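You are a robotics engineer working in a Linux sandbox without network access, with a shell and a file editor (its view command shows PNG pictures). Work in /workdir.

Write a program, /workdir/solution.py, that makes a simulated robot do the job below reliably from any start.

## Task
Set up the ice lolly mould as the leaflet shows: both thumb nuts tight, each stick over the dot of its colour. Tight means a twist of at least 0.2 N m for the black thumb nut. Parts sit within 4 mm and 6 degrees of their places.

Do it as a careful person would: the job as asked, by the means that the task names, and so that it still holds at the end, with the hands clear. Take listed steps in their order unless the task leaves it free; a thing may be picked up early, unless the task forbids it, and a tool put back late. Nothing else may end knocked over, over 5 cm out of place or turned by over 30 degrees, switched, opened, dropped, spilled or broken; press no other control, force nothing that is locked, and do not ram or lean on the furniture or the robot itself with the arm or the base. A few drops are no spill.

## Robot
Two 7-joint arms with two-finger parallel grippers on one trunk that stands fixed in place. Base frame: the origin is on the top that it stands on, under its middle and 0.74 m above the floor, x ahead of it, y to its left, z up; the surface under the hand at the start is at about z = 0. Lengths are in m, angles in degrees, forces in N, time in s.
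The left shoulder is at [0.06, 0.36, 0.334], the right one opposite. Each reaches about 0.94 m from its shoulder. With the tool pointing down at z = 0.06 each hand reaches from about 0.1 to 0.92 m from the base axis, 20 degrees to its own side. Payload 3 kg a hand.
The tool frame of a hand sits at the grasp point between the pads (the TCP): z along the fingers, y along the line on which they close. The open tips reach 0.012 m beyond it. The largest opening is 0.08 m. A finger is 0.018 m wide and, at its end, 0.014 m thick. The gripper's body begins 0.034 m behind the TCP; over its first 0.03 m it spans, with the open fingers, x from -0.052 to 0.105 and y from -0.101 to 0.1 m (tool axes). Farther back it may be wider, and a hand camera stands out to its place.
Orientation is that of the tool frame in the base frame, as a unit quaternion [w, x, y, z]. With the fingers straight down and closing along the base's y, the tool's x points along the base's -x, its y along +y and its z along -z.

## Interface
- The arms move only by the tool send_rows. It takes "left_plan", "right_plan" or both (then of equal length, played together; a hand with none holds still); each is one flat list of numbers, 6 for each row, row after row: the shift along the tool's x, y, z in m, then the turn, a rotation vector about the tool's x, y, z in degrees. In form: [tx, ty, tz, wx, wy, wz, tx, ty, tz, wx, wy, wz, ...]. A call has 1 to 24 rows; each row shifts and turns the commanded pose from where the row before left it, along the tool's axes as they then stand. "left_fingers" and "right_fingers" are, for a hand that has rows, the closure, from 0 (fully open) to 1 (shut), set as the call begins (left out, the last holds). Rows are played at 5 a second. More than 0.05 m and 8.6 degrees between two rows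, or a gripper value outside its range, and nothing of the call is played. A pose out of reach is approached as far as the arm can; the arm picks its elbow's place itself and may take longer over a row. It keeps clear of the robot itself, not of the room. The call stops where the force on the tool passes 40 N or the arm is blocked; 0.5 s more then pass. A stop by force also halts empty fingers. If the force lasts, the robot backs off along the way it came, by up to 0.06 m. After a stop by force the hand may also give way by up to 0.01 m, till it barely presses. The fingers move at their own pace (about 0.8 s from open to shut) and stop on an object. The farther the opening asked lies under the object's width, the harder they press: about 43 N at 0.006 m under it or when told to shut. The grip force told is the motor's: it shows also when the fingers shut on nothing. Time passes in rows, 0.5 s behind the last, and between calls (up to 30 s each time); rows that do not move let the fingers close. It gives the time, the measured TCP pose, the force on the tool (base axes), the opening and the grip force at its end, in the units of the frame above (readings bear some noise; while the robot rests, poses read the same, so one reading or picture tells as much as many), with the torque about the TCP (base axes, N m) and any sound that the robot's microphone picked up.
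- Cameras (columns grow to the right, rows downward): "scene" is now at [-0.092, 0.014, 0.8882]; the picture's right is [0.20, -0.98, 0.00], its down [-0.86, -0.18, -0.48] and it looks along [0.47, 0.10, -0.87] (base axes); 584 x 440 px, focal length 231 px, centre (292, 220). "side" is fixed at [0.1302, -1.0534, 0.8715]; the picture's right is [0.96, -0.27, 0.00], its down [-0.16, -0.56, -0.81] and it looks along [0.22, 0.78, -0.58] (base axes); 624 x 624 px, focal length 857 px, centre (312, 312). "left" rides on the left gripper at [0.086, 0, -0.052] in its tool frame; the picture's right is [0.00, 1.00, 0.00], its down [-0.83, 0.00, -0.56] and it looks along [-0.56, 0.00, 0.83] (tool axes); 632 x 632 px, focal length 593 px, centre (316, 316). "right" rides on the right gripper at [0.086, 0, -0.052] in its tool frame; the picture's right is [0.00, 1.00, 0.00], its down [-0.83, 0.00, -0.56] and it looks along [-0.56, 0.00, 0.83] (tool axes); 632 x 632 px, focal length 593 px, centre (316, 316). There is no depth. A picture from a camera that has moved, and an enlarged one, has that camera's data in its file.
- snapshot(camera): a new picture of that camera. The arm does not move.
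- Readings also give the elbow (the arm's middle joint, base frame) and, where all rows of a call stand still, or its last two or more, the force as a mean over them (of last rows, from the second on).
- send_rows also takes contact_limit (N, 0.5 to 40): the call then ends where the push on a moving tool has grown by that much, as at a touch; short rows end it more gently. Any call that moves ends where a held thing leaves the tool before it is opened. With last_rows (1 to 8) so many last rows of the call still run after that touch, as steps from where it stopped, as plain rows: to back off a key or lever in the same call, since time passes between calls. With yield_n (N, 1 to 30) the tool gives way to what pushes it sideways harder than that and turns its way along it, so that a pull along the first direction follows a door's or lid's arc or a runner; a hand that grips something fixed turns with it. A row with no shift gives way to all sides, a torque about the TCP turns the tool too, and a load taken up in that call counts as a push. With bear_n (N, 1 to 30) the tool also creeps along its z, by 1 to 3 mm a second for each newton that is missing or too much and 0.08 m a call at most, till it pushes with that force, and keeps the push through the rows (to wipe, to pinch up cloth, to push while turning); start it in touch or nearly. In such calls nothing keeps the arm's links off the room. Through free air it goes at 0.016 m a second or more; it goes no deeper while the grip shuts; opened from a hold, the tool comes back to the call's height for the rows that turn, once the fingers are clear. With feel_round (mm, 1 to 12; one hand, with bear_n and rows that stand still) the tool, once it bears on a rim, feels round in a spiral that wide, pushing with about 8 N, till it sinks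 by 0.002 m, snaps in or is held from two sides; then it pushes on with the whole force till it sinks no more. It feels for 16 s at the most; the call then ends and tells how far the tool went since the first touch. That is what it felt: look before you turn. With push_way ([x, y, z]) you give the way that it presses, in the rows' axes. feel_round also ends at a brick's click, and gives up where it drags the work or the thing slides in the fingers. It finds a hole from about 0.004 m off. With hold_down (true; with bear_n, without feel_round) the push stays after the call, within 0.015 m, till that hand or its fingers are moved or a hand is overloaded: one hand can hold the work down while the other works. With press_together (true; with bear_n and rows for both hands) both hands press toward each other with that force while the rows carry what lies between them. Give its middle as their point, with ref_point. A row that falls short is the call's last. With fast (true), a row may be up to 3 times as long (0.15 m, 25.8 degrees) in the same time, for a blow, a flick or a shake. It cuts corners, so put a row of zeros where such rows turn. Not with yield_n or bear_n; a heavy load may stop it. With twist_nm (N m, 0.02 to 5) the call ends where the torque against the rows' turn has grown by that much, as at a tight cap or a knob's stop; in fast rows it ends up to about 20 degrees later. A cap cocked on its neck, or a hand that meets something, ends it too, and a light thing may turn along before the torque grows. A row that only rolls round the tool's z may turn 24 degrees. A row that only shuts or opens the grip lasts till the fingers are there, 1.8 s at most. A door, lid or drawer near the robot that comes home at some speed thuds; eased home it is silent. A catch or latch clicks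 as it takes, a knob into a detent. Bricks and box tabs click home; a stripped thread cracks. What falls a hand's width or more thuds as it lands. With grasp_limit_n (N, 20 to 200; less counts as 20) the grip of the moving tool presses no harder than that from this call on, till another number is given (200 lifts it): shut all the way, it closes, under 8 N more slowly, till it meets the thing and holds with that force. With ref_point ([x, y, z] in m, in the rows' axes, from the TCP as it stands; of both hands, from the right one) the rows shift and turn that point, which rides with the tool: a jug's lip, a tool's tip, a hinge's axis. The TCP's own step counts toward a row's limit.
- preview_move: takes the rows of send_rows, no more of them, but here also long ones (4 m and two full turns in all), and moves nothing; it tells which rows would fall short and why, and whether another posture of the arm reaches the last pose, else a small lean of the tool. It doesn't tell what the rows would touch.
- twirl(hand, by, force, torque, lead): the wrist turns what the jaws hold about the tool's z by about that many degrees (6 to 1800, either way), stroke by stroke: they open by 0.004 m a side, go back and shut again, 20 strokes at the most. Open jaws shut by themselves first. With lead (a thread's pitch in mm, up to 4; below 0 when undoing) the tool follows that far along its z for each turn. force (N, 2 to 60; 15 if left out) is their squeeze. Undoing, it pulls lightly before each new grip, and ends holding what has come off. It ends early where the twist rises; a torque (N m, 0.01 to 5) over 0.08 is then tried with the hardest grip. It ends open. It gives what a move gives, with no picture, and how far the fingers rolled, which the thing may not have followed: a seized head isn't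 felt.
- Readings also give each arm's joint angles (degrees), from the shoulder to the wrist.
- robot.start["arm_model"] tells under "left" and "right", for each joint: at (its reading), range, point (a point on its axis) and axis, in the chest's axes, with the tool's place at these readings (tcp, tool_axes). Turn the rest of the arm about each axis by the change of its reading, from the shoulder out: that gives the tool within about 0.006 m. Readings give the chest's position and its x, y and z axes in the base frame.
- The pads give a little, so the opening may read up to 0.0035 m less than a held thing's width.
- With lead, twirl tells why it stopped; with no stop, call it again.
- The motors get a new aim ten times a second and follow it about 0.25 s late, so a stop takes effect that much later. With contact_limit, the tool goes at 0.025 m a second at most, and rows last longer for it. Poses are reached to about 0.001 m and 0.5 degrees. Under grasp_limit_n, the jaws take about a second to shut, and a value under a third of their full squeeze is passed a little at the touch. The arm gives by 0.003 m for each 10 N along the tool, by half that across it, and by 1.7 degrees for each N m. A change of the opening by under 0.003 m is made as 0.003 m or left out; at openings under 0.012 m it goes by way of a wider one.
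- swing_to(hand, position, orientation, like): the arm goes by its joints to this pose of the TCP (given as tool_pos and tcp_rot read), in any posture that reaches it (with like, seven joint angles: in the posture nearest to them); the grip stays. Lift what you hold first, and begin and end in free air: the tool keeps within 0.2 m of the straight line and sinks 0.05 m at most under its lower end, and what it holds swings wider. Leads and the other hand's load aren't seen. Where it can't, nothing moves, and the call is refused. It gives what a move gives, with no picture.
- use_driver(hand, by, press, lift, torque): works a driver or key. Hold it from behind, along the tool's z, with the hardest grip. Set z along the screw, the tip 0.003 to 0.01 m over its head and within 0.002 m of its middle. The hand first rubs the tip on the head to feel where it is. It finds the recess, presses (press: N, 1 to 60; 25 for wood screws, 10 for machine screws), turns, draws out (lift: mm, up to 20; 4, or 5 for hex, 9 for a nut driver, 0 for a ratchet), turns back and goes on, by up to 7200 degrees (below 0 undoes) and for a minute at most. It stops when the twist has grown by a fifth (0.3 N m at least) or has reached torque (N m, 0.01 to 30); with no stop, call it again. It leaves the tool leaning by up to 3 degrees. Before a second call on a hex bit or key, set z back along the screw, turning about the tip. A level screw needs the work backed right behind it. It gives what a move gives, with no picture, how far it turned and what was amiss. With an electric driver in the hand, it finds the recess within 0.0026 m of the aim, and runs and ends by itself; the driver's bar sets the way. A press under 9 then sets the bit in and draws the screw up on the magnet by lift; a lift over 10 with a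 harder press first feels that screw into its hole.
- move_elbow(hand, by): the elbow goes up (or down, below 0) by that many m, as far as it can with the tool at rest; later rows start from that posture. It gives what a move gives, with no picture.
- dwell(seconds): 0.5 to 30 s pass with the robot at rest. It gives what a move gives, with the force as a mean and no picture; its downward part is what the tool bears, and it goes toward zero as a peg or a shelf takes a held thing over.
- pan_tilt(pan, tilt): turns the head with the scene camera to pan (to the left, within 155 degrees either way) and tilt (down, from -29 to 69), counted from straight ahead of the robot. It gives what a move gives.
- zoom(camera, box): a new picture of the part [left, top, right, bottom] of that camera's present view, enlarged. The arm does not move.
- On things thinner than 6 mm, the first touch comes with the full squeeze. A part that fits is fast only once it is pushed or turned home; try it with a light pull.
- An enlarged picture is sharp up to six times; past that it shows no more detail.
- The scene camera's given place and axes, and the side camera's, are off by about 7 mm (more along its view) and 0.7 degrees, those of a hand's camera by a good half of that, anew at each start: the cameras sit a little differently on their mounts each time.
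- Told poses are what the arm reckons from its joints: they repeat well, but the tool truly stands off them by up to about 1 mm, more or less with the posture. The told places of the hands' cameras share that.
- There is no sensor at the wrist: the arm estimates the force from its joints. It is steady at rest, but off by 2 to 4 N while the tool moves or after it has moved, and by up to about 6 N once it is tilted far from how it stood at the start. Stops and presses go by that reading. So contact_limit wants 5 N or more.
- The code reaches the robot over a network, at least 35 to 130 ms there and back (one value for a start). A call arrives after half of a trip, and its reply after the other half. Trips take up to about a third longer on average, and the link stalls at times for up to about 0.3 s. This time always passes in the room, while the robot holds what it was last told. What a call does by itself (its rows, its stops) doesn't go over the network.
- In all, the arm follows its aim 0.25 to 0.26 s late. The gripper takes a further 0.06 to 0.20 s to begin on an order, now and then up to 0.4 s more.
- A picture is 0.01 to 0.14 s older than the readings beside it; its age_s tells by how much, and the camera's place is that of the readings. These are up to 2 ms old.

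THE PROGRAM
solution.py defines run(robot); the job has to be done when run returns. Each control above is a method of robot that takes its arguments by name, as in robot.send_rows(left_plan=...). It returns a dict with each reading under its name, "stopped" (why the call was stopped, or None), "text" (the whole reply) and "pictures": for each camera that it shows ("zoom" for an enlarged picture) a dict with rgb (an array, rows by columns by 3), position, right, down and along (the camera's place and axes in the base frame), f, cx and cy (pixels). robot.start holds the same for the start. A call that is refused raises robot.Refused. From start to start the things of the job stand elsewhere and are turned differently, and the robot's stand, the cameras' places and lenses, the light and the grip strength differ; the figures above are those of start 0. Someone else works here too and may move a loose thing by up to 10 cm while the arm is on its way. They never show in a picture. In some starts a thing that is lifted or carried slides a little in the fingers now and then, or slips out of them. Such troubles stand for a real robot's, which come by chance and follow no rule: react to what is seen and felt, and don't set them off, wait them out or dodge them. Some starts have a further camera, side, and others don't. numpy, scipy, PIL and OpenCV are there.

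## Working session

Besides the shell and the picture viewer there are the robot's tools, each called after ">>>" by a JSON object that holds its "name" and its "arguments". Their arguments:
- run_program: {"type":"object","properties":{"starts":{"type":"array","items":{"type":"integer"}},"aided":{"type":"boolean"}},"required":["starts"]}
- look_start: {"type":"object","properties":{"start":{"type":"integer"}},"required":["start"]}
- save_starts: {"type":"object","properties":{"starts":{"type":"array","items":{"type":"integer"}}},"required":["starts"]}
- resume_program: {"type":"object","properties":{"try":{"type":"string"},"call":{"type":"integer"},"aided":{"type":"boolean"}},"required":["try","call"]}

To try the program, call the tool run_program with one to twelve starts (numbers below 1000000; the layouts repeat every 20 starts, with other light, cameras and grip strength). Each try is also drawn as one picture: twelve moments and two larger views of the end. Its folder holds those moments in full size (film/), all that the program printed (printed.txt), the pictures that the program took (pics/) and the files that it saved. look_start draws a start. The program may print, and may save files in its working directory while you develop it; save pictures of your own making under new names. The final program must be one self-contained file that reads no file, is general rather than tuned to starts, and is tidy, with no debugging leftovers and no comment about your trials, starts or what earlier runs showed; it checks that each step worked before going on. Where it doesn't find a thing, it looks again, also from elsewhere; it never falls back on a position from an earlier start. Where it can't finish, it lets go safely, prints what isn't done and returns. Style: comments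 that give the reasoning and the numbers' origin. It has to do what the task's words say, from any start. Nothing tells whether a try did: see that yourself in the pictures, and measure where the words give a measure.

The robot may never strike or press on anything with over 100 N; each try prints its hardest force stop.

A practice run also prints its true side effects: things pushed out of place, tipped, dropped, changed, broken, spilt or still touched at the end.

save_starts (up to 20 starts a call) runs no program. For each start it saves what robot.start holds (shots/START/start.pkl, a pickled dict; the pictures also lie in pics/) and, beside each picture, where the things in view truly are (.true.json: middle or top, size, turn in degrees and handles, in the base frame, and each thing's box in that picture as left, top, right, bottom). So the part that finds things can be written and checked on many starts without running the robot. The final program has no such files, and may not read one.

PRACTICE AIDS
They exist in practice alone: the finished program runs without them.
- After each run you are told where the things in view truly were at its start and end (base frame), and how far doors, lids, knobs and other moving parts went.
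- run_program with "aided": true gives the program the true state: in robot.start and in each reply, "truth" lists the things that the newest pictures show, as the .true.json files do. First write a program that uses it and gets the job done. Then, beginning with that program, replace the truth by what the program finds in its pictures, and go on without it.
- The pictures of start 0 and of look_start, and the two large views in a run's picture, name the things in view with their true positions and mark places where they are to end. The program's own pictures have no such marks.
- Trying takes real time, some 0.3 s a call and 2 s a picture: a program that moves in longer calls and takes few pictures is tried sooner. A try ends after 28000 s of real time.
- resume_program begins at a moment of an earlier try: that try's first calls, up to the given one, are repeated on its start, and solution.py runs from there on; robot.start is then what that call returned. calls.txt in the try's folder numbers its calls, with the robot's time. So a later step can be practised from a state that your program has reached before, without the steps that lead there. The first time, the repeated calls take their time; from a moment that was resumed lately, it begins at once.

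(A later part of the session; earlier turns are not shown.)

```bash
cd /workdir && cat src/p6_handle.py
```

```text
# ---------------------------------------------------------------- handling parts

CARRY_Z = 0.15      # a carried part's foot clears the tallest thing, a seated stick
SPREAD = 0.016      # the fingers' opening beyond a part's width as they come down on it
RELEASE = 0.009     # and as they let go, which fits between two seated sticks
HOVER = 0.003       # a part's foot over the mouth of its seat while it is lined up


class Grip:
    """A way to hold a part.  The hand may lean, but only about the line of its pads.

    at: a pose in the part's frame, with y along that line.  The fingers' corners come
    down to its origin, and go past it sideways by no more than past.
    """

    def __init__(self, at, lean, width, cost=0.0, past=1.0):
        c, s = np.cos(np.radians(lean)), np.sin(np.radians(lean))
        aside = np.sign(s) * max(0, 0.012 * abs(s) + 0.009 * abs(c) - past)
        self.tool = at @ pose(aside, 0, 0.012 * c + 0.009 * abs(s)) @ DOWN @ pose(pitch=lean)
        self.at, self.lean, self.width = at, lean, width
        self.cost = cost + abs(lean) / 15


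# Close to its own foot an arm reaches the table only with the hand leaning.  A part
# that lies is taken at 40 to 50 degrees, since the hand can then lean back as far to
# stand it up.  The grips beyond 60 degrees serve to lay it down somewhere better.
LEANS = (0, 10, -10, 20, -20, 25, -25, 30, -30, 40, -40, 45, -45, 50, -50, 60, -60)
ACROSS = (70, -70, 90, -90, 110, -110, 130, -130)
GRIPS = {
    # By the band over the flange.  Only the narrow ends are free between seated cups.
    CUP: [Grip(pose(0, 0, -0.011, yaw), lean, 0.045, 0, 0.011)
          for yaw in (0, 180) for lean in LEANS + ACROSS[:4]]
    + [Grip(pose(0, 0, -0.011, yaw), lean, 0.023, 0.5) for yaw in (90, 270) for lean in LEANS + ACROSS[:4]]
    + [Grip(pose(0, 0, -0.06, yaw), lean, width, 0, 0.007) for lean in ACROSS
       for yaw, width in ((0, 0.0415), (180, 0.0415), (90, 0.0205), (270, 0.0205))],
    # The tips end just short of the underside, which comes to lie on the cups' rims.
    # At the bar's middle the palm would meet the sticks in the tray.
    BAR: [Grip(pose(x, 0, -0.0068, yaw), lean, 0.03, abs(x) / 0.06 + 5 * (abs(x) > 0.06))
          for x in (0, 0.03, -0.03, 0.06, -0.06, 0.1, -0.1) for yaw in (0, 180)
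          for lean in (0, 15, -15, 30, -30, 45, -45)],
    # Between an arm's foot and the sticks, only a narrow sector may be free.
    NUT: [Grip(pose(0, 0, -0.013 if abs(lean) < 45 else -0.011, yaw), lean, 0.026, yaw % 15 / 3, 0.012)
          for yaw in range(0, 360, 5) for lean in LEANS[:-2] if abs(lean) > 20 or yaw % 15 == 0]
    + [Grip(pose(0, 0, -0.005, yaw, 90) @ pose(0, 0, -0.008, side), lean, 0.026, 4)        # on its rim
       for yaw in range(0, 360, 10) for side in (0, 180) for lean in (0, -20)]
    + [Grip(pose(0, 0, -0.002, yaw, 180), lean, 0.026, 2 * (not lean), 0.012)              # on its back
       for yaw in range(0, 360, 15) for lean in (0, -20, -25, 45, 50)],
    # By the handle's faces; lying flat it offers only the edges of handle and blade.
    **dict.fromkeys(STICKS.values(), [
        Grip(pose(0, 0, -0.02, yaw), lean, 0.006, 0, 0.005 if abs(lean) > 35 else 1)
        for yaw in (90, 270) for lean in LEANS + ACROSS] + [
        Grip(pose(0, 0, z, yaw), lean, width, 1, 0.0027) for yaw in (0, 180)
        for z, width, leans in ((-0.026, 0.013, LEANS[9:] + ACROSS[:6]),
                                (-0.068, 0.0095, ACROSS), (-0.092, 0.0095, ACROSS)) for lean in leans])}
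GRIPS = {shape: sorted(grips, key=lambda grip: grip.cost) for shape, grips in GRIPS.items()}


class Way:
    """How an arm gets down to a part's pose with a grip, and up again the same way."""

    def __init__(self, cost, arm, grip, where=None, low=None, top=None, joints=None):
        self.cost, self.arm, self.grip, self.where = cost, arm, grip, where
        self.low = low                          # the tool where the plumb stretch begins
        self.top, self.joints = top, joints     # the tool and the posture at the upper end
        self.short = 0.0                        # how far over its seat the part is let go


class Seat:
    """A part's place in a base: it goes in by deep, and may be off by play as it enters."""

    def __init__(self, base, index, local, deep, play):
        self.base, self.index, self.local, self.deep, self.play = base, index, local, deep, play

    @property
    def pose(self):
        return self.base.pose @ self.local

    def goals(self, shape):
        """All parts fit either way round, and a nut any way."""
        return [self.pose @ pose(yaw=yaw) for yaw in range(0, 360, 30 if shape is NUT else 180)]


def stance(shape, grip, rest):
    """A rest, spun about the part's own axis so that this grip can set it down; or None.
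    Without a rest: the part as it hangs from an upright hand, to fall as it will."""
    if rest is None:
        where = rigid((DOWN @ inv(grip.tool))[:3, :3], 0) @ pose(*-shape.middle)
        return raised(where, -min(apply(where, shape.corners)[:, 2].min(), (where @ grip.tool)[2, 3] - 0.014))
    round_by = np.degrees(np.arctan2(*grip.at[:2, 1])) if shape is NUT else 0
    # So near the table a hand can lean by only 75 degrees in all.  But a nut that is let go
    # within 20 degrees of a rest rocks into it: from its back to its rim, and so to its foot.
    for rock, spin in itertools.product((0, 15, -15, 20, -20) if shape is NUT else (0,), (0, 180)):
        where = pose(pitch=rock) @ rest @ pose(yaw=spin + round_by)
        where = raised(where, -apply(where, shape.corners)[:, 2].min())
        tool = where @ grip.tool
        lowest = box_room(hand_boxes(OPEN), tool, np.zeros((0, 3)))[1][:, 2].min()
        if abs(tool[2, 1]) < 0.05 and tool[2, 2] < -0.3 and lowest > 0.0004:
            return where
    return None


def swivel(view, grasp):
    """How far a held stick has turned between the pads, by where its colour ends."""
    shape, angles = view.held, np.arange(-20, 20, 0.2)
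    uv = view.project(apply(view.tool, apply(inv(grasp), BLADE) @ turn(1, -angles)))
    end = uv[:, BLADE[:, 2] == -shape.depth].mean(1, keepdims=True)
    onward = unit(end - uv.mean(1, keepdims=True))
    # Seen edge on, the blade's outline goes on past the middle of its end.
    end = end + onward * ((uv - end) * onward).sum(2).max(1)[:, None, None]
    ahead, aside = grid(np.r_[-6:0, 1:7], range(-18, 19, 2)).T[..., None]
    r, g, b = rgb = pick(view.rgb, end + ahead * onward + aside * onward[..., ::-1] * (1, -1)).T
    tint = (KEYS[shape.key](r, g, b) / (rgb.max(0) + 30) / PURITY[shape.key]).clip(0, 1.5).reshape(2, 6, 19, -1)
    # The blade is a narrow strip, whereas table and bar also tint what lies beside it.
    before, beyond = (tint[:, :, 6:13].max(2) - tint[:, :, [0, -1]].min(2)).mean(1)
    return angles[np.argmax((before - beyond).clip(0.3) - np.abs(angles) / 100)]    # 0, if it is hidden


def cheapest(ways):
    return sorted(filter(None, ways), key=lambda way: way.cost)


class Handler(Scout):
    """Takes parts up and sets them down."""

    def way(self, arm, grip, thing, where, spread, clutter, deep=0.03):
        """The way to a pose whose lowest stretch, deep, is plumb; None if there is none."""
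        tool = where @ grip.tool
        if tool[2, 2] > -0.3 or self.hand_room(tool, grip.width + spread, clutter) < 0.0004:
            return None
        low, gap = above(tool, deep), grip.width + spread
        plumb = [low, above(tool, 0.015), tool]
        if self.reach(arm, plumb, gap, clutter)[1] is None:
            return None
        rise = max(CARRY_Z - apply(where, thing.shape.corners)[:, 2].min() - deep, 0.03)
        # Backing off along the fingers keeps the part in the camera's view.  Near its own
        # foot, the arm may only be able to rise if it also goes outward or leans the hand.
        outward = pose(*0.07 * unit(tool[:2, 3] - arm.shoulder[:2]), rise) @ low
        tops = (low @ pose(z=rise / tool[2, 2]), raised(low, rise), outward,
                outward @ pose(pitch=20), outward @ pose(pitch=-20))
        for extra, top in enumerate(tops):
            between = [blend(top, low, t) for t in (0, 0.33, 0.67)]
            if min(load_room(thing.shape, T @ inv(grip.tool), clutter) for T in between) > 0.004:
                cost, joints = self.reach(arm, between + plumb, gap, clutter)
                if joints is not None:
                    return Way(cost + grip.cost + extra, arm, grip, where, low, top, joints)
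        return None

    def way_in(self, arm, grip, thing, seat, clutter):
        """The cheapest way to a seat, or None.  A stick that is held askew is let go
        part way in, before the hand meets its neighbours; the slot guides it down."""
        # The camera must have the seat in view, and the tip of a stick held by its edges.
        if tilt(grip.at) or not -50 <= grip.lean <= (45 if 0.009 < grip.width < 0.014 else 60):
            return None
        for short in (0, 0.02, 0.035, 0.045) if thing.shape in STICKS.values() else (0,):
            for way in cheapest(self.way(arm, grip, thing, raised(goal, short), RELEASE, clutter,
                                         seat.deep - short + 0.01) for goal in seat.goals(thing.shape)):
                way.short, way.cost = short, way.cost + 100 * short
                return way
        return None

    def pickups(self, thing):
        """A function that gives the way of an arm and a grip to a part."""
        clutter = self.clutter(but=[thing])

        @functools.cache
        def pickup(arm, grip):
            if thing not in self.held():
                return self.way(arm, grip, thing, thing.pose, SPREAD, clutter)
            return Way(0, arm, grip) if arm.held and arm.grip is grip else None

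        return pickup

    def see(self, thing, views):
        """Correct a loose part's pose from close pictures; the newest must show it there."""
        shape = thing.shape
        in_tray = shape in STICKS.values() and tilt(thing.pose) < 10
        slack = (0.004, 0.004, 0.001, 2, 3, 4) if in_tray else ON_ITS_FOOT
        floor = self.floor(thing.pose[:3, 3]) - 0.002 if tilt(thing.pose) < 10 else -1
        where, score = fit(shape, thing.pose, views[-1:], slack, 25, floor=floor)
        log('see', shape.name, fmt(thing.pose), fmt(where), round(score, 2), looks_right(shape, where, views[-1]))  #DEV
        if score < (0.5 if looks_right(shape, where, views[-1]) else 0.8):
            self.lose(thing)
            raise Trouble(f"the {shape.name} is not where it was")
        # Two heights of view give its height too, unless it was moved between them.
        if len(views) > 1 and apart(where, thing.pose)[0] < 0.003:
            where = fit(shape, thing.pose, views, slack, 15, floor=floor)[0]
            log('   both', fmt(where))  #DEV
        thing.pose = self.settled(shape, where) if tilt(where) > 45 else where

    def pick_up(self, thing, way):
        arm, grip, name = way.arm, way.grip, thing.shape.name
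        if arm.held:
            return
        arm.fingers(grip.width + SPREAD)
        self.travel(arm, way.joints)
        views = [arm.look()]
        if views[0].shows(views[0].project(apply(thing.pose, grip.tool[:3, 3]))):
            self.see(thing, views)
        # A last look from just above it, since it may be moved at any time.
        arm.line(above(thing.pose @ grip.tool, 0.035), 0.12)
        self.see(thing, views + [arm.look()])
        if apart(thing.pose, way.where)[0] > 0.012:
            raise Trouble(f"the {name} has been moved")
        goal = thing.pose @ grip.tool
        # Beside a part that lies flat, the fingers may well touch the table.
        if not arm.line(goal, 0.02, touch=8) and apart(arm.tool, goal)[0] > 0.0025:
            arm.barred.append(goal)
            raise Trouble(f"the fingers met something on the way to the {name}")
        arm.fingers(0)
        if not -0.0035 < arm.gap - grip.width < 0.002:      # the pads give by up to 3.5 mm
            arm.fingers(min(arm.gap, grip.width) + SPREAD + abs(arm.gap - grip.width))
            arm.barred.append(goal)
            raise Trouble(f"the fingers did not close squarely on the {name}")
        # The pads have drawn it to their middle and squared it.
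        held = inv(arm.tool) @ goal
        arm.grasp = grip.tool @ inv(pose(held[0, 3], 0, held[2, 3], pitch=rotvec(held)[1]))
        arm.held, arm.grip = thing, grip
        arm.line(above(arm.aim, 0.03), 0.05)
        arm.line(way.top)

    def see_held(self, view):
        """Measure how the part sits in the fingers, which fix all but a slide between them."""
        arm, shape = view.arm, view.held
        guess = arm.grasp @ pose(pitch=-swivel(view, arm.grasp) if shape in STICKS.values() else 0)

        def measured(slide, reach, key=None):
            where, score = settle(shape, [view], lambda six: view.tool @ nudge(six) @ inv(guess),
                                  (slide, 0.0007, slide, 1, 3, 1), reach, key=key)
            return inv(where) @ view.tool, score

        grasp, score = measured(0.002, 25)
        if shape in STICKS.values() and (still := measured(0.0007, 4, "any"))[1] > score - 0.04:
            grasp, score = still        # nothing shows that it has slid
        where = view.tool @ inv(grasp)
        log('held', shape.name, (1000 * (inv(view.tool) @ where @ arm.grasp)[:3, 3]).round(1), rotvec(inv(view.tool) @ where @ arm.grasp).round(1), round(score, 2))  #DEV
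        # A cup or a nut shows too little of itself to better the grip as it was taken.
        if score > 0.5 and (shape not in (CUP, NUT) or not near(grasp, arm.grasp, 0.003, 4)):
            arm.held.pose, arm.grasp = where, grasp
            view.load = arm.held.solids()

    def see_base(self, base, views):
        """The pose of the frame or its bar, as the arm that took the views finds it."""
        if not any(view.shows(view.project(apply(base.pose, base.shape.skin))).mean() > 0.15 for view in views):
            return base.pose
        # The bar hides much of the frame, but has only 1 mm of play on it.
        by_bar = base is self.frame and [self.see_base(bar, views) for bar in self.seated(BAR)]
        blockers = self.blockers(but=[self.frame, base, *self.all(CUP, LEAFLET)])
        if base is self.frame:
            blockers += [solid for cup in self.seated(CUP) for solid in cup.solids()[:2]]
        where, score = fit(base.shape, base.pose, views, (0.003, 0.003, 0.0007, 0.15, 0.15, 1),
                           5 if by_bar else 25, blockers)
        log('base', base.shape.name, fmt(base.pose), fmt(where), round(score, 2))  #DEV
        if by_bar and (score < 0.4 or not near(where, base.pose, 0.002, 1)):
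            return base.pose
        if score < 0.45:
            raise Trouble(f"the {base.shape.name} is not where it was")
        self.move_frame(level(where, 0))        # the frame stands loose, and creeps
        return where

    def line_up(self, arm, seat, local):
        """Bring the held part to stand just over its seat, by eye; returns the seat's pose."""
        thing = arm.held
        if thing.shape is BAR:      # from straight above, the bar hides the frame
            for aside in (arm.aim @ pose(y=0.06), arm.aim @ pose(y=-0.06)):
                if self.hand_room(aside, arm.gap, self.clutter()) > 0.015 and arm.can_go(aside):
                    arm.line(aside)
                    break
        corners = thing.shape.corners
        foot = corners[corners[:, 2] < 0.001 - thing.shape.depth]
        views = []
        for attempt in range(7):
            views = views[:1] + [arm.look()]
            # Close over the bar, a stick's tip takes on the bar's blue and seems shorter.
            if not attempt or thing.shape not in STICKS.values():
                self.see_held(views[-1])
            goal = self.see_base(seat.base, views) @ local
            wanted = raised(goal, seat.deep + HOVER)
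            miss = apply(wanted, foot) - apply(thing.pose, foot)
            log('miss', (np.abs(miss).max(0) * 1000).round(2))  #DEV
            # The arm settles within about 0.5 mm by chance, so ask for less with each try.
            if (norm(miss[:, :2], axis=1).max() < seat.play * (0.5 + 0.1 * attempt)
                    and np.abs(miss[:, 2]).max() < HOVER / 2):
                break
            # After a short step, friction holds the joints about as far off their aim as before.
            lag = inv(views[-1].tool) @ arm.aim if np.abs(miss).max() < 0.005 else np.eye(4)
            arm.line(wanted @ arm.grasp @ blend(np.eye(4), lag, 0.7), 0.08)
        return goal

    def height(self, arm, goal):
        """How far the held part still is over a pose."""
        return (arm.tool - goal @ arm.grasp)[2, 3]

    def lower(self, arm, goal, height, speed):
        """Go plumb down to this height over the goal, or to a touch before that."""
        return arm.line(raised(arm.aim, height - self.height(arm, goal)), speed, touch=6)

    def feel_in(self, arm, width):
        """Bear down and feel round for the hole, within so many millimetres."""
        arm.call("send_rows", bear_n=8, feel_round=width, push_way=(-arm.tool[2, :3]).tolist(),
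                 **{f"{arm.side}_plan": [0.0] * 12})
        arm.aim = arm.tool

    def insert(self, seat, way):
        """Line the held part up and lower it into its seat; returns the seat's pose."""
        arm, shape = way.arm, way.arm.held.shape
        local = inv(seat.base.pose) @ raised(way.where, -way.short)
        # If it met the rim though it looked right, the eye errs, and most likely along the
        # pads, where it has to judge depth.  So try to all sides, but farther that way.
        for dither in ((0, 0), (1.3, 0.7), (-1.3, -0.7), (2.6, -0.7), (-2.6, 0.7)):
            goal = self.line_up(arm, seat, local @ pose(*seat.play * way.grip.at[:3, :2] @ dither))
            # Slowly at the mouth: a stop comes 0.25 s late, which is 2 mm or 7 N at this pace.
            self.lower(arm, goal, max(0, seat.deep - 0.008), 0.008)
            log('entry', dither, round(1000 * (seat.deep - self.height(arm, goal)), 1))  #DEV
            # On a rim, the arm's give alone lets the hand sink by 2 or 3 mm.
            on_rim = self.height(arm, goal) > seat.deep - 0.003
            if shape is NUT and on_rim:
                self.feel_in(arm, 3)
                log('felt', round(1000 * (seat.deep - self.height(arm, goal)), 1))  #DEV
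            elif shape is not NUT and not on_rim:
                # The last millimetre it sinks by itself, and centres as it does.
                self.lower(arm, goal, way.short + 0.001, 0.025)
                if shape is BAR and self.height(arm, goal) > 0.003:     # it has caught on the studs
                    self.feel_in(arm, 2)
            if seat.deep - self.height(arm, goal) > min(0.007, seat.deep - 0.001):
                log('lowered', fmt(inv(goal) @ arm.tool @ inv(arm.grasp)))  #DEV
                return goal
            arm.line(raised(arm.aim, 0.015), 0.05)
            arm.line(way.top)
        arm.barred.append(way.low)
        raise Trouble(f"the {shape.name} does not go in")

    def let_go(self, way):
        """Open the fingers a little and go back up."""
        arm = way.arm
        arm.held.pose, arm.held = way.where, None
        arm.fingers(arm.grip.width + RELEASE)
        arm.line(raised(arm.aim, 0.03), 0.05)
        arm.line(way.top)

    def spare_places(self, shape, rest, clutter):
        """Shifts and turns that bring a rest to bare table with room all round, the handiest first."""
        spots = grid(np.arange(0.15, 0.62, 0.03), np.arange(self.ends[0] + 0.12, self.ends[1] - 0.12, 0.03))
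        # An arm works best about 0.45 m from its shoulder.
        awkward = sum((norm(spots - arm.shoulder[:2], axis=1) - 0.45) ** 2 for arm in self.arms)
        taken = np.zeros((0, 2))
        for spot in spots[np.argsort(awkward)]:
            if norm(taken - spot, axis=1).min(initial=1) > 0.07:
                for yaw in range(0, 360, 30):
                    if load_room(shape, pose(*spot, 0, yaw) @ rest, clutter) > 0.015:
                        taken = np.vstack([taken, spot])
                        yield pose(*spot, 0, yaw)

    def set_down(self, way):
        """Stand the held part on the table."""
        arm, thing = way.arm, way.arm.held
        self.travel(arm, way.joints)
        self.see_held(arm.look())
        arm.line(raised(way.where, 0.015) @ arm.grasp)
        self.see_held(arm.look())
        arm.line(way.where @ arm.grasp, 0.01, touch=5)
        self.let_go(way)
        if tilt(way.where) > 10:        # it may have rolled
            self.lose(thing)
            self.robot.tag = 'inspect'  #DEV
            self.inspect(thing.shape, thing.centre)


    def openings(self, thing, clutter):
        """Level shifts that take a part to where a hand has more room, the best first."""
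        bottom = apply(thing.pose, thing.shape.corners)[:, 2].min()
        beside = np.asfortranarray(clutter[clutter[:, 2] > bottom + 0.006])
        tall = clutter[clutter[:, 2] > bottom + 0.035, :2]      # higher than the palm can be
        feet = np.array([(0, 0), *(arm.shoulder[:2] for arm in self.arms)])
        found = []
        for yaw in range(0, 360, 15):
            for length in np.arange(0.02, 0.15, 0.02):
                shift = turn(2, yaw) @ (length, 0, 0)
                x, y, _ = place = thing.centre + shift
                edge = min(x - BENCH[0][0], self.wall - x, y - self.ends[0], self.ends[1] - y)
                from_feet = norm(feet - place[:2], axis=1).min()
                if (edge < 0.04 + length / 2 or from_feet < 0.08 + length / 2
                        or not load_room(thing.shape, pose(*shift) @ thing.pose, beside)):
                    break
                # The palm reaches 0.1 m to each side, and an arm wants 0.3 m from its foot.
                merit = min(0.13, norm(tall - place[:2], axis=1).min()) + min(0.3, from_feet) / 2
                found += [(merit - abs(length - 0.06) / 10, shift)] * int(length > 0.03)
        return [shift for _, shift in sorted(found, key=lambda entry: -entry[0])]

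    def sweep(self, thing):
        """Push a part out into the open with the shut fingers.  False if there is no way to."""
        clutter, everything = self.clutter(but=[thing]), self.clutter()
        points = apply(thing.pose, thing.shape.skin)
        foot = points[points[:, 2] < points[:, 2].min() + 0.02]
        middle = np.r_[foot.mean(0)[:2], max(points[:, 2].min(), self.floor(foot).min()) + 0.002]
        for shift in self.openings(thing, clutter)[:60:2]:
            axes = pose(*middle, np.degrees(np.arctan2(shift[1], shift[0])))
            ahead, aside, _ = apply(inv(axes), foot).T
            behind = axes @ pose(ahead[np.abs(aside) < 0.022].min(initial=0) - 0.023)
            for lean, yaw in itertools.product((0, 25, -25, 45, -45), range(0, 360, 30)):
                start = behind @ Grip(pose(yaw=yaw), lean, 0).tool
                end = pose(*shift + 0.008 * unit(shift)) @ start
                down, up = ([raised(tool, z) for z in (0, 0.04, 0.08, 0.12)] for tool in (start, end))
                if any(self.hand_room(tool, 0, everything) < 0.001 for tool in down):
                    continue
                for arm in self.arms:
                    joints = self.reach(arm, [*down[::-1], blend(start, end, 0.33), blend(start, end, 0.67), *up],
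                                        0, clutter)[1]
                    if joints is not None:
                        log('PUSH', thing.shape.name, arm.side, lean, yaw, (1000 * shift).round(), fmt(start))  #DEV
                        arm.fingers(0.002)
                        self.travel(arm, joints)
                        self.lose(thing)
                        arm.barred.append(start)        # if it does no good, another push may
                        arm.line(down[1])
                        arm.line(start, 0.02, touch=8)
                        arm.line(pose(*(end - start)[:3, 3]) @ arm.aim, 0.025, touch=8)
                        thing.pose = pose(*(arm.aim - start)[:2, 3]) @ thing.pose
                        arm.line(raised(arm.aim, 0.12), 0.1)
                        self.robot.tag = 'inspect'  #DEV
                        self.inspect(thing.shape, thing.centre)
                        return True
        return False
```

```bash
cd /workdir && cat src/p7_job.py; cat sol_dev.py dev.py e1.py tr ln sn
```

```text
# ---------------------------------------------------------------- the job

LEAD = 1.25             # mm a turn: the studs are M8
LEAD_IN = 0.004         # how far a nut drops over a stud before its thread bites
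TORQUE = 0.32           # N m: the 0.2 asked for, and a margin for the arm's estimate
ENOUGH = 0.27           # N m: taken as tight, too, where the frame or the jaws give way first
NUT_Z = BAR_Z + NUT.depth
TOLERANCE = 0.004       # the task's, here applied to each corner of a part
NO_PLAN = (np.inf, None, None)      # a plan: its cost, the way to the part and the way on


def better(*plans):
    return min(plans, key=lambda plan: plan[0])


def twist(stopped):
    """The torque that a twirl reached, from its report."""
    told = re.search(r"at about ([\d.]+) N m", stopped or "")
    return TORQUE if "rose to the torque" in (stopped or "") else float(told[1]) if told else 0.0


class Job(Handler):
    def __init__(self, robot):
        super().__init__(robot)
        self.tight = []
        self.tried = []         # the remedies used since the last step that worked

    def seats(self, shape):
        """The free seats for parts of one shape."""
        taken = [thing.seat for thing in self.all(shape)]
        if shape is CUP:        # its foot is 4 mm narrower than the pocket on each side
            seats = [Seat(self.frame, i, pose(x, 0, RIM_Z), DECK_Z + CUP.depth - RIM_Z, 0.002)
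                     for i, x in enumerate(PLACES)]
        elif shape is BAR:      # its holes are 1 mm wider than the studs
            seats = [Seat(self.frame, 0, pose(z=BAR_Z), STUD_Z - RIM_Z, 0.0008)]
        elif shape is NUT:
            seats = [Seat(self.frame, i, pose(x, 0, STUD_Z + NUT.depth - LEAD_IN), LEAD_IN, 0.001)
                     for i, x in enumerate(STUDS)]
        else:                   # the slots are 1.6 mm bigger than the blade, both ways
            seats = [Seat(bar, i, pose(x, 0, HANDLE), shape.depth - HANDLE, 0.0007)
                     for bar in self.seated(BAR) for i, x in enumerate(PLACES) if self.dots[i] == shape.key]
        return [seat for seat in seats if seat.index not in taken]

    def transfer(self, thing, pickup, seat):
        """The best plan that takes a part to a seat with one grip."""
        clutter = self.clutter(but=[thing])
        best = NO_PLAN
        for grip, arm in itertools.product(GRIPS[thing.shape], self.arms):
            up = 2 * grip.cost < best[0] - 0.5 and pickup(arm, grip)
            down = up and up.cost + grip.cost < best[0] - 0.5 and self.way_in(arm, grip, thing, seat, clutter)
            if down:
                best = better(best, (up.cost + down.cost, up, down))
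        return best

    def detour(self, thing, pickup, seat=None):
        """The best plan that takes a part to a spare place; if a seat is given, to one from
        which it can be taken on to that."""
        shape, clutter = thing.shape, self.clutter(but=[thing])
        holds = list(itertools.product(self.arms, GRIPS[shape]))
        ups = cheapest(pickup(*hold) for hold in holds)
        holds = [(arm, grip) for arm, grip in holds if ups and seat and (shape is not NUT or grip.at[1, 1] == 1)]
        onward = cheapest(self.way_in(*hold, thing, seat, clutter) for hold in holds)
        if onward and shape in (CUP, NUT):      # these may have to be righted in stages
            onward += cheapest(Way(10 + grip.cost, arm, grip) for arm, grip in holds
                               if stance(shape, grip, RESTS[shape][int(tilt(grip.at) > 170)]) is not None)

        def best_at(place, options, spread):
            pairs = [(way, self.way(way.arm, way.grip, thing, place @ where, spread, clutter))
                     for way, where in options]
            return better(NO_PLAN, *((a.cost + b.cost, a, b) for a, b in pairs if b))

        for rest in RESTS[shape] + [None] * (not seat):
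            firsts, seconds = ([(way, where) for way in ways
                                if (where := stance(shape, way.grip, rest)) is not None][:4]
                               for ways in (ups, onward))
            places = self.spare_places(shape, firsts[0][1], clutter) if firsts and (seconds or not seat) else []
            best = NO_PLAN
            for count, place in enumerate(places):
                cost, up, down = best_at(place, firsts, RELEASE)
                if cost < best[0]:
                    best = better(best, (cost + (best_at(place, seconds, SPREAD)[0] if seat else 0), up, down))
                if count > 48 and best[1]:
                    break
            if best[1]:
                return best
        return NO_PLAN

    def put_aside(self, thing, pickup=None, seat=None):
        """Take a part to a spare place.  False if there is no way to."""
        _, up, down = self.detour(thing, pickup or self.pickups(thing), seat)
        if up:
            log('DETOUR', thing.shape.name, up.arm.side, round(up.cost, 1), round(down.cost, 1), up.grip.lean, bool(seat), fmt(up.grip.at), fmt(thing.pose), fmt(down.where))  #DEV
            self.pick_up(thing, up)
            self.set_down(down)
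        return bool(up)

    def make_room(self, things, seats=()):
        """Where no hand gets at parts or their seats, move them, or else what is in the way."""
        places = [thing.centre for thing in things] + [seat.pose[:3, 3] for seat in seats]
        # The hand reaches 0.12 m from its fingers, and clears what is under 0.03 m high.
        gaps = {other: cdist(places, points).min() for other in self.loose() if other not in things
                and (points := apply(other.pose, other.shape.skin))[:, 2].max() > 0.03}
        others = sorted((other for other in gaps if gaps[other] < 0.12), key=gaps.get)
        fallen = [other for other in others if tilt(other.pose) > 10]
        astray = [thing for thing in self.loose() if thing in things
                  and (tilt(thing.pose) > 10 or thing.shape not in STICKS.values())]
        remedies = [(self.put_aside, self.held() or fallen), (self.sweep, astray),
                    (self.put_aside, astray), (self.put_aside, others)]
        for i in sorted(range(1 if self.held() else len(remedies)), key=self.tried.count):
            self.tried.append(i)
            if any(map(*remedies[i])):
                return
        raise Trouble(f"no hand gets at the {things[0].shape.name}")

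    def advance(self, shape):
        """Seat one part of a shape, or else bring one to a better place."""
        save(self)  #DEV
        things, seats = self.held() or self.loose(shape), self.seats(shape)
        if not things:
            raise Trouble(f"no loose {shape.name} was found")
        pickups = [self.pickups(thing) for thing in things]
        plans = [[self.transfer(thing, pickup, seat) for seat in seats] for thing, pickup in zip(things, pickups)]
        # Pair all parts and seats, so that an easy move doesn't use up a part that a hard seat needs.
        costs = np.array([[min(plan[0], 30) for plan in row] for row in plans])
        for i, j in sorted(zip(*linear_sum_assignment(costs)), key=lambda pair: costs[pair]):
            _, up, down = plans[i][j]
            if up:
                log('PLAN', shape.name, up.arm.side, round(up.cost, 1), round(down.cost, 1), up.grip.lean, down.short, seats[j].index, fmt(up.grip.at), fmt(things[i].pose))  #DEV
                self.pick_up(things[i], up)
                self.put_in(seats[j], down)
                return
            if self.put_aside(things[i], pickups[i], seats[j]):
                return
        self.make_room(things, seats)

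    def put_in(self, seat, way):
        """Take the held part to its seat, and see that it has gone home."""
        arm, thing = way.arm, way.arm.held
        self.travel(arm, way.joints)
        self.insert(seat, way)
        self.let_go(way)
        for _ in range(3):
            view = arm.look()
            thing.pose = seat.pose
            if thing.shape is not BAR:
                thing.pose = self.see_base(seat.base, [view]) @ seat.local
            found, off = self.sits(thing, [view], seat.deep)
            if norm(off, axis=1).max() < TOLERANCE:
                thing.pose, thing.seat = seat.pose, seat.index
                return
            if thing.shape is NUT or off[:, 2].max() < 0.003:
                break
            thing.pose = found
            arm = self.ease_home(thing)
        self.lose(thing)
        raise Trouble(f"the {thing.shape.name} does not sit in its place")

    def sits(self, thing, views, rise=0.0):
        """A part's pose as seen at its place or up to rise over it, and how far off its corners are."""
        shape = thing.shape
        slack = (0.001, 0.001, 0.005, 1, 2, 1) if shape is BAR else (0.001, 0.001, 0.003, 2, 2, 2)
        score = 0
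        for z in np.arange(0, rise + 0.001, 0.008):
            for key in (None, "any") if shape is NUT else (None,):      # it may stand against the black mast
                option = fit(shape, raised(thing.pose, z), views, slack, 6 if key else 20,
                             floor=BAR_Z if shape in STICKS.values() else 0, key=key)
                if option[1] > score + 0.1 and (not key or looks_right(shape, option[0], views[0])):
                    found, score = option
        if score < 0.4:
            log('sits', shape.name, round(score, 2))  #DEV
            self.lose(thing)
            raise Trouble(f"the {shape.name} is not to be seen in its place")
        off = apply(found, shape.solids[0]) - apply(thing.pose, shape.solids[0])
        log('sits', shape.name, fmt(inv(thing.pose) @ found), round(1000 * norm(off, axis=1).max(), 1), round(score, 2))  #DEV
        return found, off

    def ease_home(self, thing):
        """Take a part that hangs in its seat by its high end and feel it down; returns the arm."""
        clutter = self.clutter(but=[thing])
        ways = cheapest(self.way(arm, grip, thing, thing.pose, RELEASE, clutter)
                        for arm in self.arms for grip in GRIPS[thing.shape] if abs(grip.lean) <= 30)
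        if not ways:
            raise Trouble(f"no hand gets at the {thing.shape.name}")
        way = min(ways, key=lambda way: way.cost - 1000 * (thing.pose @ way.grip.at)[2, 3])
        arm, goal = way.arm, thing.pose @ way.grip.tool
        log('EASE', arm.side, fmt(way.grip.at))  #DEV
        arm.fingers(way.grip.width + RELEASE)
        self.travel(arm, way.joints)
        arm.line(way.low)
        if not arm.line(goal, 0.02, touch=8):
            raise Trouble(f"the fingers met something on the way to the {thing.shape.name}")
        arm.fingers(0)
        arm.held, arm.grip, arm.grasp = thing, way.grip, way.grip.tool
        self.feel_in(arm, 2)
        self.let_go(way)
        return arm

    def plan_strokes(self, nut):
        """The way to stand plumb over a nut, and how far the hand can roll there in one go."""
        clutter, plan = self.clutter(but=[nut]), NO_PLAN
        # The pads reach its head at every height if the tips stay 0.003 m over the bar.
        where = level(nut.pose, NUT_Z + 0.001)
        for way in cheapest(self.way(arm, grip, nut, where, SPREAD, clutter)
                            for arm in self.arms for grip in GRIPS[NUT] if not grip.cost):
            # Strokes are as long as the wrist and the room for the hand's camera allow.
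            poses = [where @ way.grip.tool @ pose(yaw=roll) for roll in range(0, 151, 15)]
            for stroke in (150, 105, 60, 30):
                if way.cost + 500 / stroke < plan[0]:
                    cost = self.reach(way.arm, poses[:1 + stroke // 15], 0.04, clutter)[0]
                    plan = better(plan, (way.cost + 500 / stroke + cost, way, stroke))
        plan[1] and log('TIGHTEN', plan[1].arm.side, round(plan[0], 1), plan[2], plan[1].joints.round())  #DEV
        return plan[1:]

    def wind(self, way, start, stroke):
        """Turn stroke by stroke, till the twist rises or the hand has dragged the frame aside.
        Returns why the last stroke stopped, and how far the fingers rolled in all."""
        arm, stopped, rolled = way.arm, None, 0
        arm.line(raised(start, 0.02), pace=20)
        if not arm.line(start, 0.02, touch=8):
            raise Trouble("the fingers met something on the way to the thumb nut")
        while not stopped and rolled < 1200 and norm((arm.tool - start)[:2, 3]) < 0.0025:
            if rolled:
                arm.line(start, pace=20)
            stopped = arm.call("twirl", hand=arm.side, by=stroke, torque=TORQUE, lead=LEAD)["stopped"]
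            arm.aim, rolled = arm.tool, rolled + stroke
            if arm.gap < way.grip.width + 0.004:    # where it has no room, it ends with the jaws shut
                arm.fingers(way.grip.width + SPREAD)
        arm.line(raised(arm.aim, 0.04), 0.06)
        return stopped, rolled

    def tighten(self, nut):
        """Run a nut down its stud until it is tight."""
        save(self)  #DEV
        way, stroke = self.plan_strokes(nut)
        if not way:
            self.make_room([nut])
            return
        arm, rose = way.arm, False
        arm.fingers(way.grip.width + SPREAD)
        self.travel(arm, way.joints)
        # From the lead-in to the bar it is 8 mm, or 6.4 turns: 16 full strokes.
        for _ in range(24):
            self.see_base(self.frame, [arm.look()])
            stopped, rolled = self.wind(way, level(nut.pose, NUT_Z + 0.001) @ way.grip.tool, stroke)
            log('wound', rolled, stopped)  #DEV
            if stopped and "nothing" in stopped:
                self.lose(nut)
                raise Trouble("the thumb nut is not on its stud")
            if stopped and "rose to the torque" not in stopped and "too hard" not in stopped:
                arm.barred += [way.low @ pose(yaw=roll) for roll in range(-30, 31, 15)]
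                raise Trouble(f"the thumb nut could not be turned: {stopped}")
            # Off the stud's axis, dragging the frame raises the twist too.  So the nut is
            # tight only if the twist comes again at once, with the hand newly centred.
            again, rose = rose and rolled == stroke, twist(stopped) >= ENOUGH
            if again and rose:
                view = arm.look()
                nut.pose[2, 3] = NUT_Z
                self.see_base(self.frame, [view])
                self.confirm(nut, [view])
                self.tight.append(nut)
                return
        arm.barred.append(way.low)
        raise Trouble("the thumb nut does not get tight")

    def confirm(self, thing, views):
        """Check by eye that a seated part is in its place."""
        if norm(self.sits(thing, views)[1], axis=1).max() > TOLERANCE:
            self.lose(thing)
            raise Trouble(f"the {thing.shape.name} does not sit in its place")

    def note_seated(self):
        """Count those parts as seated that a search has found in their places."""
        for thing in self.loose():
            shape = thing.shape
            for seat in self.seats(shape):
< truncated lines 276-328 >
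...:
                        surveys += 1
                        self.survey(surveys - 1)
                    self.note_seated()
                fresh = False
                if not self.undone():
                    self.robot.tag = 'last'  #DEV
                    return self.last_look()
                _, step, what = self.undone()[0]
                for thing in self.held():
                    if thing.shape is not what:     # it was taken up only to make room
                        step, what = self.put_aside, thing
                self.robot.tag = getattr(what, 'name', 'twirl').split()[-1]  #DEV
                step(what)
                fresh = True
                if len(self.undone()) < fewest:
                    troubles, fewest, self.tried = 0, len(self.undone()), []
                    for arm in self.arms:
                        arm.barred.clear()
            except Trouble as trouble:
                print(f"Trouble: {trouble}.")
                log('TROUBLE', trouble)  #DEV
                if isinstance(trouble, Slip):
                    self.lose(trouble.thing)
                troubles += 1
                if troubles > 7:        # in a row, with nothing gained
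                    return None

    def leave(self):
        """Put down what is still held, and take the hands away."""
        for arm in sorted(self.arms, key=lambda arm: not arm.held):
            with contextlib.suppress(Trouble):
                self.lift(arm)
                if arm.held:
                    self.put_aside(arm.held)
            with contextlib.suppress(Trouble):
                if not arm.held:
                    self.travel(arm, arm.rest)


def run(robot):
    job = Job(robot)
    try:
        job.work()
    finally:
        job.leave()
    left = [text for text, _, _ in job.undone()]
    print("Not done: " + "; ".join(left) + "." if left else "The mould is set up, and both nuts are tight.")
import sys,traceback,os
os.environ['OMP_NUM_THREADS']='1'
sys.path.insert(0,'/workdir')
import main,dev
def run(robot):
    robot=dev.Proxy(robot)
    try: main.run(robot)
    except Exception: dev.log('CRASH',traceback.format_exc()); print(traceback.format_exc()[-400:])
"""dev harness: logging proxy round the robot"""
import pickle,time,numpy as np,builtins
_L=None
def log(*a):
    if _L: print(*a,file=_L,flush=True)
def fmt(T): return '(%.1f %.1f %.1f y%.1f t%.1f)'%(*(T[:3,3]*1000),np.degrees(np.arctan2(T[1,0],T[0,0])),np.degrees(np.arccos(np.clip(T[2,2],-1,1))))
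class Proxy:
    def __init__(s,robot):
        s._r=robot; s.start=robot.start; s.Refused=robot.Refused; s._n=0; s._L=open('log.txt','w'); s._last=dict(robot.start); s._t=time.time()
        global _L; _L=s._L
        s._last.pop('pictures',None); s.truth=robot.start.get('truth'); s.tag=''
        pickle.dump(s._last,open('start.pkl','wb'))
    def log(s,*a): print(*a,file=s._L,flush=True)
    def __getattr__(s,name):
        f=getattr(s._r,name)
        def g(**kw):
            try: r=f(**kw)
            except s.Refused as e:
                s.log('   REFUSED',name,e,{k:np.round(v,3).tolist() for k,v in kw.items() if k in('position','like')}); raise
            s._n+=1
            if r.get('truth'): s.truth=r['truth']
            if name in('snapshot','zoom'):
                pickle.dump(dict(pictures=r['pictures'],truth=r.get('truth'),read=s._last,hand=kw['camera']),open(f'snap{s._n:04d}_{s.tag}.pkl','wb'))
                s.log(f'  #{s._n} {name} {kw}')
            elif name=='preview_move':
                if 'short' in r['text']: s.log(f'  #{s._n} preview',r['text'])
            else:
                s._last={k:v for k,v in r.items() if k not in('pictures','truth')}
                h=kw.get('hand') or ('left' if 'left_plan' in kw else 'right')
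                ex=[l for l in r['text'].split('\n') if not l.startswith(('left_','right_','left joints','right joints','chest','head','time','stops so'))]
                k={a.split('_',1)[-1] if 'fing' in a else a:(round(b,3) if isinstance(b,float) else b) for a,b in kw.items() if not isinstance(b,list) and a!='hand'}
                s.log(f"  #{s._n} {r['time']} ({time.time()-s._t:.0f}) {name} {h[0]} {k or ''} p{r[h+'_tool_pos']} F{r[h+'_force']} g{r[h+'_finger_gap']}/{r[h+'_finger_force']} q{[round(a) for a in r[h+'_joint angles']]}",*(['!!']+ex if ex else []))
            return r
        return g
def save(b):
    r=b.robot
    if not hasattr(r,'_n'): return
    pickle.dump(dict(things=[(t.shape.name,t.pose,t.seat) for t in b.things],mounts=[a.mount for a in b.arms],aims=[a.aim for a in b.arms],dots=b.dots,ends=b.ends,wall=b.wall,tight=[t.seat for t in b.tight]),open(f'state{r._n:04d}.pkl','wb'))
def restore(b,f):
    import main as m
    s=pickle.load(open(f,'rb')); S={x.name:x for x in [m.FRAME,m.TRAY,m.HOLDER,m.LEAFLET,*m.COUNTS]}; b.things=[]
    for n,p,seat in s['things']:
        t=m.Thing(S[n],p); t.seat=seat; b.things.append(t)
    b.frame=b.all(m.FRAME)[0]; b.dots,b.ends=s['dots'],s['ends']; b.wall=s.get('wall',.69); b.tight=[t for t in b.all(m.NUT) if t.seat in s.get('tight',[])]
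    for a,x,y in zip(b.arms,s['mounts'],s['aims']): a.mount,a.aim=x,y
from off import sub
import re
def cut(f,a,b,new):
    s=open(f).read(); i=s.index(a); j=s.index(b,i) if b else len(s); open(f,'w').write(s[:i]+new+s[j:])
P1,P2,P3,P4,P5,P6,P7=[f'src/{n}.py' for n in 'p1_parts p2_vision p3_arm p4_plan p5_find p6_handle p7_job'.split()]
if __name__=='__main__':
  sub(P1,'import itertools\n','import functools\nimport itertools\n')
  sub(P1,'''CUP = Shape("cup", "dark", CUP_SOLIDS, [CUP_MOUTH], outlined=False)
''','''CUP = Shape("cup", "dark", CUP_SOLIDS, [CUP_MOUTH], outlined=False)
CUP_SIDE = Shape("cup", "any", CUP_SOLIDS)      # as it looks where its mouth doesn't show
''')
  sub(P2,'''            self.keys[name] = KEYS[name](*cv2.split(self.rgb))
''','''            key = KEYS[name](*cv2.split(self.rgb))
            # Against a stick, the differences among all other things must count for nothing.
            self.keys[name] = (key - PURITY[name] / 2 * self.rgb.max(2)).clip(0) if name in COLOURS else key
''')
  sub(P2,'''    def edges(self, shape''','''    def aspect(self, shape, where):
        """The shape as this camera has it: from under 20 degrees a cup's mouth is a sliver."""
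        eye = unit(apply(inv(where), self.camera[:3, 3]))
        return CUP_SIDE if shape is CUP and (eye[2] < 0.34 or tilt(where) > 25) else shape

    def edges(self, shape''')
  sub(P2,'''    x = np.zeros(len(slack))
''','''    x = np.zeros(len(slack))
    aspects = [view.aspect(shape, place(x)) for view in views]
''')
  sub(P2,'''[view.edges(shape, where, blockers, floor) for view in views]
        for view, (points, ways) in zip(views, edges):''','''[view.edges(shape, where, blockers, floor) for view, shape in zip(views, aspects)]
        for view, shape, (points, ways) in zip(views, aspects, edges):''')
  cut(P5,'    def floor(self','    def spot(','')
  sub(P4,'''    def hand_room(''','''    def floor(self, points):
        """The height of the table, or of the board on it, under each point."""
        height = np.zeros(np.shape(points)[:-1])
        for board in self.all(TRAY, HOLDER):
            over = np.abs(apply(inv(board.pose), points)) < board.shape.corners.max(0)
            height = np.where(over[..., 0] & over[..., 1], BOARD_Z, height)
        return height

    def hand_room(''')
  sub(P4,'corners[:, 2].min(), BENCH','(corners[:, 2] - self.floor(corners)).min(), BENCH')
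  sub(P4,'''        if any(near(tool, barred, 0.01, 5) for barred in arm.barred for tool in poses):
            return np.inf, None
''','''        if (any(self.hand_room(tool, gap, clutter) < 0.0004 for tool in poses[::-1])
                or any(near(tool, barred, 0.01, 5) for barred in arm.barred for tool in poses)):
            return np.inf, None
''')
  sub(P4,'''        if own < 0 or any(self.hand_room(tool, gap, clutter) < 0.0004 for tool in poses[::-1]):''','''        if own < 0:''')
  sub(P5,'''    if shape is CUP:        # the inside''','''    if view.aspect(shape, where) is CUP_SIDE:       # a mirror has no colour of its own
        return True
    if shape is CUP:        # the inside''')
  cut(P6,'class Grip:','class Way:','''class Grip:
    """A way to hold a part.  The hand may lean, but only about the line of its pads.

    at: a pose in the part's frame, with y along that line.  The fingers' corners come
    down to its origin, and go past it sideways by no more than past.
    """

    def __init__(self, at, lean, width, cost=0.0, past=1.0):
        c, s = np.cos(np.radians(lean)), np.sin(np.radians(lean))
        aside = np.sign(s) * max(0, 0.012 * abs(s) + 0.009 * abs(c) - past)
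        self.tool = at @ pose(aside, 0, 0.012 * c + 0.009 * abs(s)) @ DOWN @ pose(pitch=lean)
        self.at, self.lean, self.width = at, lean, width
        self.cost = cost + abs(lean) / 15


# Close to its own foot an arm reaches the table only with the hand leaning.  A part
# that lies is taken at 40 to 50 degrees, since the hand can then lean back as far to
# stand it up.  The grips beyond 60 degrees serve to lay it down somewhere better.
LEANS = (0, 10, -10, 20, -20, 25, -25, 30, -30, 40, -40, 45, -45, 50, -50, 60, -60)
ACROSS = (70, -70, 90, -90, 110, -110, 130, -130)
GRIPS = {
    # By the band over the flange.  Only the narrow ends are free between seated cups.
    CUP: [Grip(pose(0, 0, -0.011, yaw), lean, 0.045, 0, 0.011)
          for yaw in (0, 180) for lean in LEANS + ACROSS[:4]]
    + [Grip(pose(0, 0, -0.011, yaw), lean, 0.023, 0.5) for yaw in (90, 270) for lean in LEANS + ACROSS[:4]]
    + [Grip(pose(0, 0, -0.06, yaw), lean, width, 0, 0.007) for lean in ACROSS
       for yaw, width in ((0, 0.0415), (180, 0.0415), (90, 0.0205), (270, 0.0205))],
    # The tips end just short of the underside, which comes to lie on the cups' rims.
    # At the bar's middle the palm would meet the sticks in the tray.
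    BAR: [Grip(pose(x, 0, -0.0068, yaw), lean, 0.03, abs(x) / 0.06 + 5 * (abs(x) > 0.06))
          for x in (0, 0.03, -0.03, 0.06, -0.06, 0.1, -0.1) for yaw in (0, 180)
          for lean in (0, 15, -15, 30, -30, 45, -45)],
    NUT: [Grip(pose(0, 0, -0.013, yaw), lean, 0.026, 0, 0.012)
          for yaw in range(0, 360, 15) for lean in LEANS[:-2]],
    # By the handle's faces; lying flat it offers only the edges of handle and blade.
    **dict.fromkeys(STICKS.values(), [
        Grip(pose(0, 0, -0.02, yaw), lean, 0.006, 0, 0.005 if abs(lean) > 35 else 1)
        for yaw in (90, 270) for lean in LEANS + ACROSS] + [
        Grip(pose(0, 0, z, yaw), lean, width, 1, 0.0027) for yaw in (0, 180)
        for z, width, leans in ((-0.026, 0.013, LEANS[9:] + ACROSS[:6]),
                                (-0.068, 0.0095, ACROSS), (-0.1, 0.0095, ACROSS)) for lean in leans])}
GRIPS = {shape: sorted(grips, key=lambda grip: grip.cost) for shape, grips in GRIPS.items()}


''')
  cut(P6,'    def pickups(','    def see(','''    def pickups(self, thing):
        """A function that gives the way of an arm and a grip to a loose part."""
        clutter = self.clutter(but=[thing])
        return functools.cache(lambda arm, grip: self.way(arm, grip, thing, thing.pose, SPREAD, clutter))

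''')
  sub(P6,'''        shape, grasp = arm.held.shape, arm.grasp
''','''        shape, grasp = arm.held.shape, arm.grasp
        if shape in STICKS.values():        # it may have swivelled: find where its colour ends
            def ending(swivel):
                where = view.tool @ pose(pitch=swivel) @ inv(grasp)
                corner = np.copysign(0.00475, apply(inv(where), view.camera[:3, 3])[1]) * (arm.width < 0.008)
                before, beyond = (view.share(apply(where, grid([0], [corner], -shape.depth + way * np.arange(1, 9))),
                                             shape.key) for way in (0.0015, -0.0015))
                return before - beyond - abs(swivel) / 100

            grasp = grasp @ pose(pitch=-max(np.arange(-20, 20, 0.5), key=ending))
''')
  sub(P6,'''(1000 * (inv(view.tool) @ where @ grasp)[:3, 3]).round(1), rotvec(inv(view.tool) @ where @ grasp)''','''(1000 * (inv(view.tool) @ where @ arm.grasp)[:3, 3]).round(1), rotvec(inv(view.tool) @ where @ arm.grasp)''')
  cut(P7,'        for up in pickups:','    def detour','''        for grip, arm in itertools.product(GRIPS[thing.shape], self.arms):
            up = 2 * grip.cost < best[0] - 0.5 and pickups(arm, grip)
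            if up and up.cost + grip.cost < best[0] - 0.5:
                for down in cheapest(self.way(arm, grip, thing, goal, RELEASE, clutter, seat.deep + 0.01)
                                     for goal in seat.goals(thing.shape))[:1]:
                    best = min(best, (up.cost + down.cost, up, down), key=lambda entry: entry[0])
        return best

''')
  sub(P7,'''        finals = cheapest(''','''        pickups = cheapest(pickups(arm, grip) for arm in self.arms for grip in GRIPS[thing.shape])
        finals = cheapest(''')
  cut(P7,'        for way in ways:        # a stroke','        if not ways:','''        for way in ways:        # a stroke rolls the hand on by up to half a turn
            strokes = [nut.pose @ way.grip.tool @ pose(yaw=roll) for roll in range(0, 181, 15)]
            way.cost += sum(min(10, self.reach(way.arm, strokes[:count], 0.04, clutter)[0])
                            for count in (7, 10, 13))
''')
  sub(P7,'''        # From the lead-in to the bar it is 8 mm, or 6.4 turns.
        for degrees in (1800, 900):
            reply = arm.call("twirl", hand=arm.side, by=degrees,''','''        # From the lead-in to the bar it is 8 mm, or 6.4 turns; a call lasts for two or three.
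        for _ in range(5):
            reply = arm.call("twirl", hand=arm.side, by=1800,''')
#!/bin/bash
# troubles of a batch, with the plan before each
for d in runs/$1_*; do echo "== $d"; grep -E '^(PLAN|DETOUR|TIGHTEN|TROUBLE|FALLEN|CRASH|EASE|PUSH)|^  #' $d/log.txt | awk '/^  #/{n=$1;next} /^(PLAN|DETOUR|TIGHTEN|PUSH)/{p=$0; sub(/ \(.*/,"",p);next} {print n, "[" p "]", $0; p=""}' | sed 's/TROUBLE //; s/; the commanded.*//' | uniq -f1 -c | cut -c7-${W:-190}; done
#!/bin/bash
# ln RUN from to : log lines between call numbers
awk -v a=$2 -v b=$3 '/^  #/{n=substr($1,2)+0} n>=a&&n<=b' runs/$1/log.txt | grep -v -e snapshot -e '^  File' -e '^    ' | sed 's/: the force on the tool changed by as much.*//; s/; the commanded.*//; s/send_rows/rows/; s/grasp_limit_n/lim/; s/, / /g; s/ ([0-9]*)//' | sed "s/^  //" | cut -c1-${W:-230}
#!/usr/bin/env python3
"""sn RUN n n n : raw snapshots, upright, in v/a.png"""
import sys,os; sys.path.insert(0,'/workdir')
from off import *
ims=[]; S=int(os.environ.get('S',420))
for n in sys.argv[2:]:
    r=pickle.load(open(glob.glob(f'runs/{sys.argv[1]}/snap{int(n):04d}_*')[0],'rb'))
    im=cv2.resize(list(r['pictures'].values())[0]['rgb'][::-1,::-1],(S,S),interpolation=cv2.INTER_AREA); cv2.putText(im,n,(2,14),0,.5,(255,0,0)); ims.append(im)
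show(ims,int(os.environ.get('C',3)))
```

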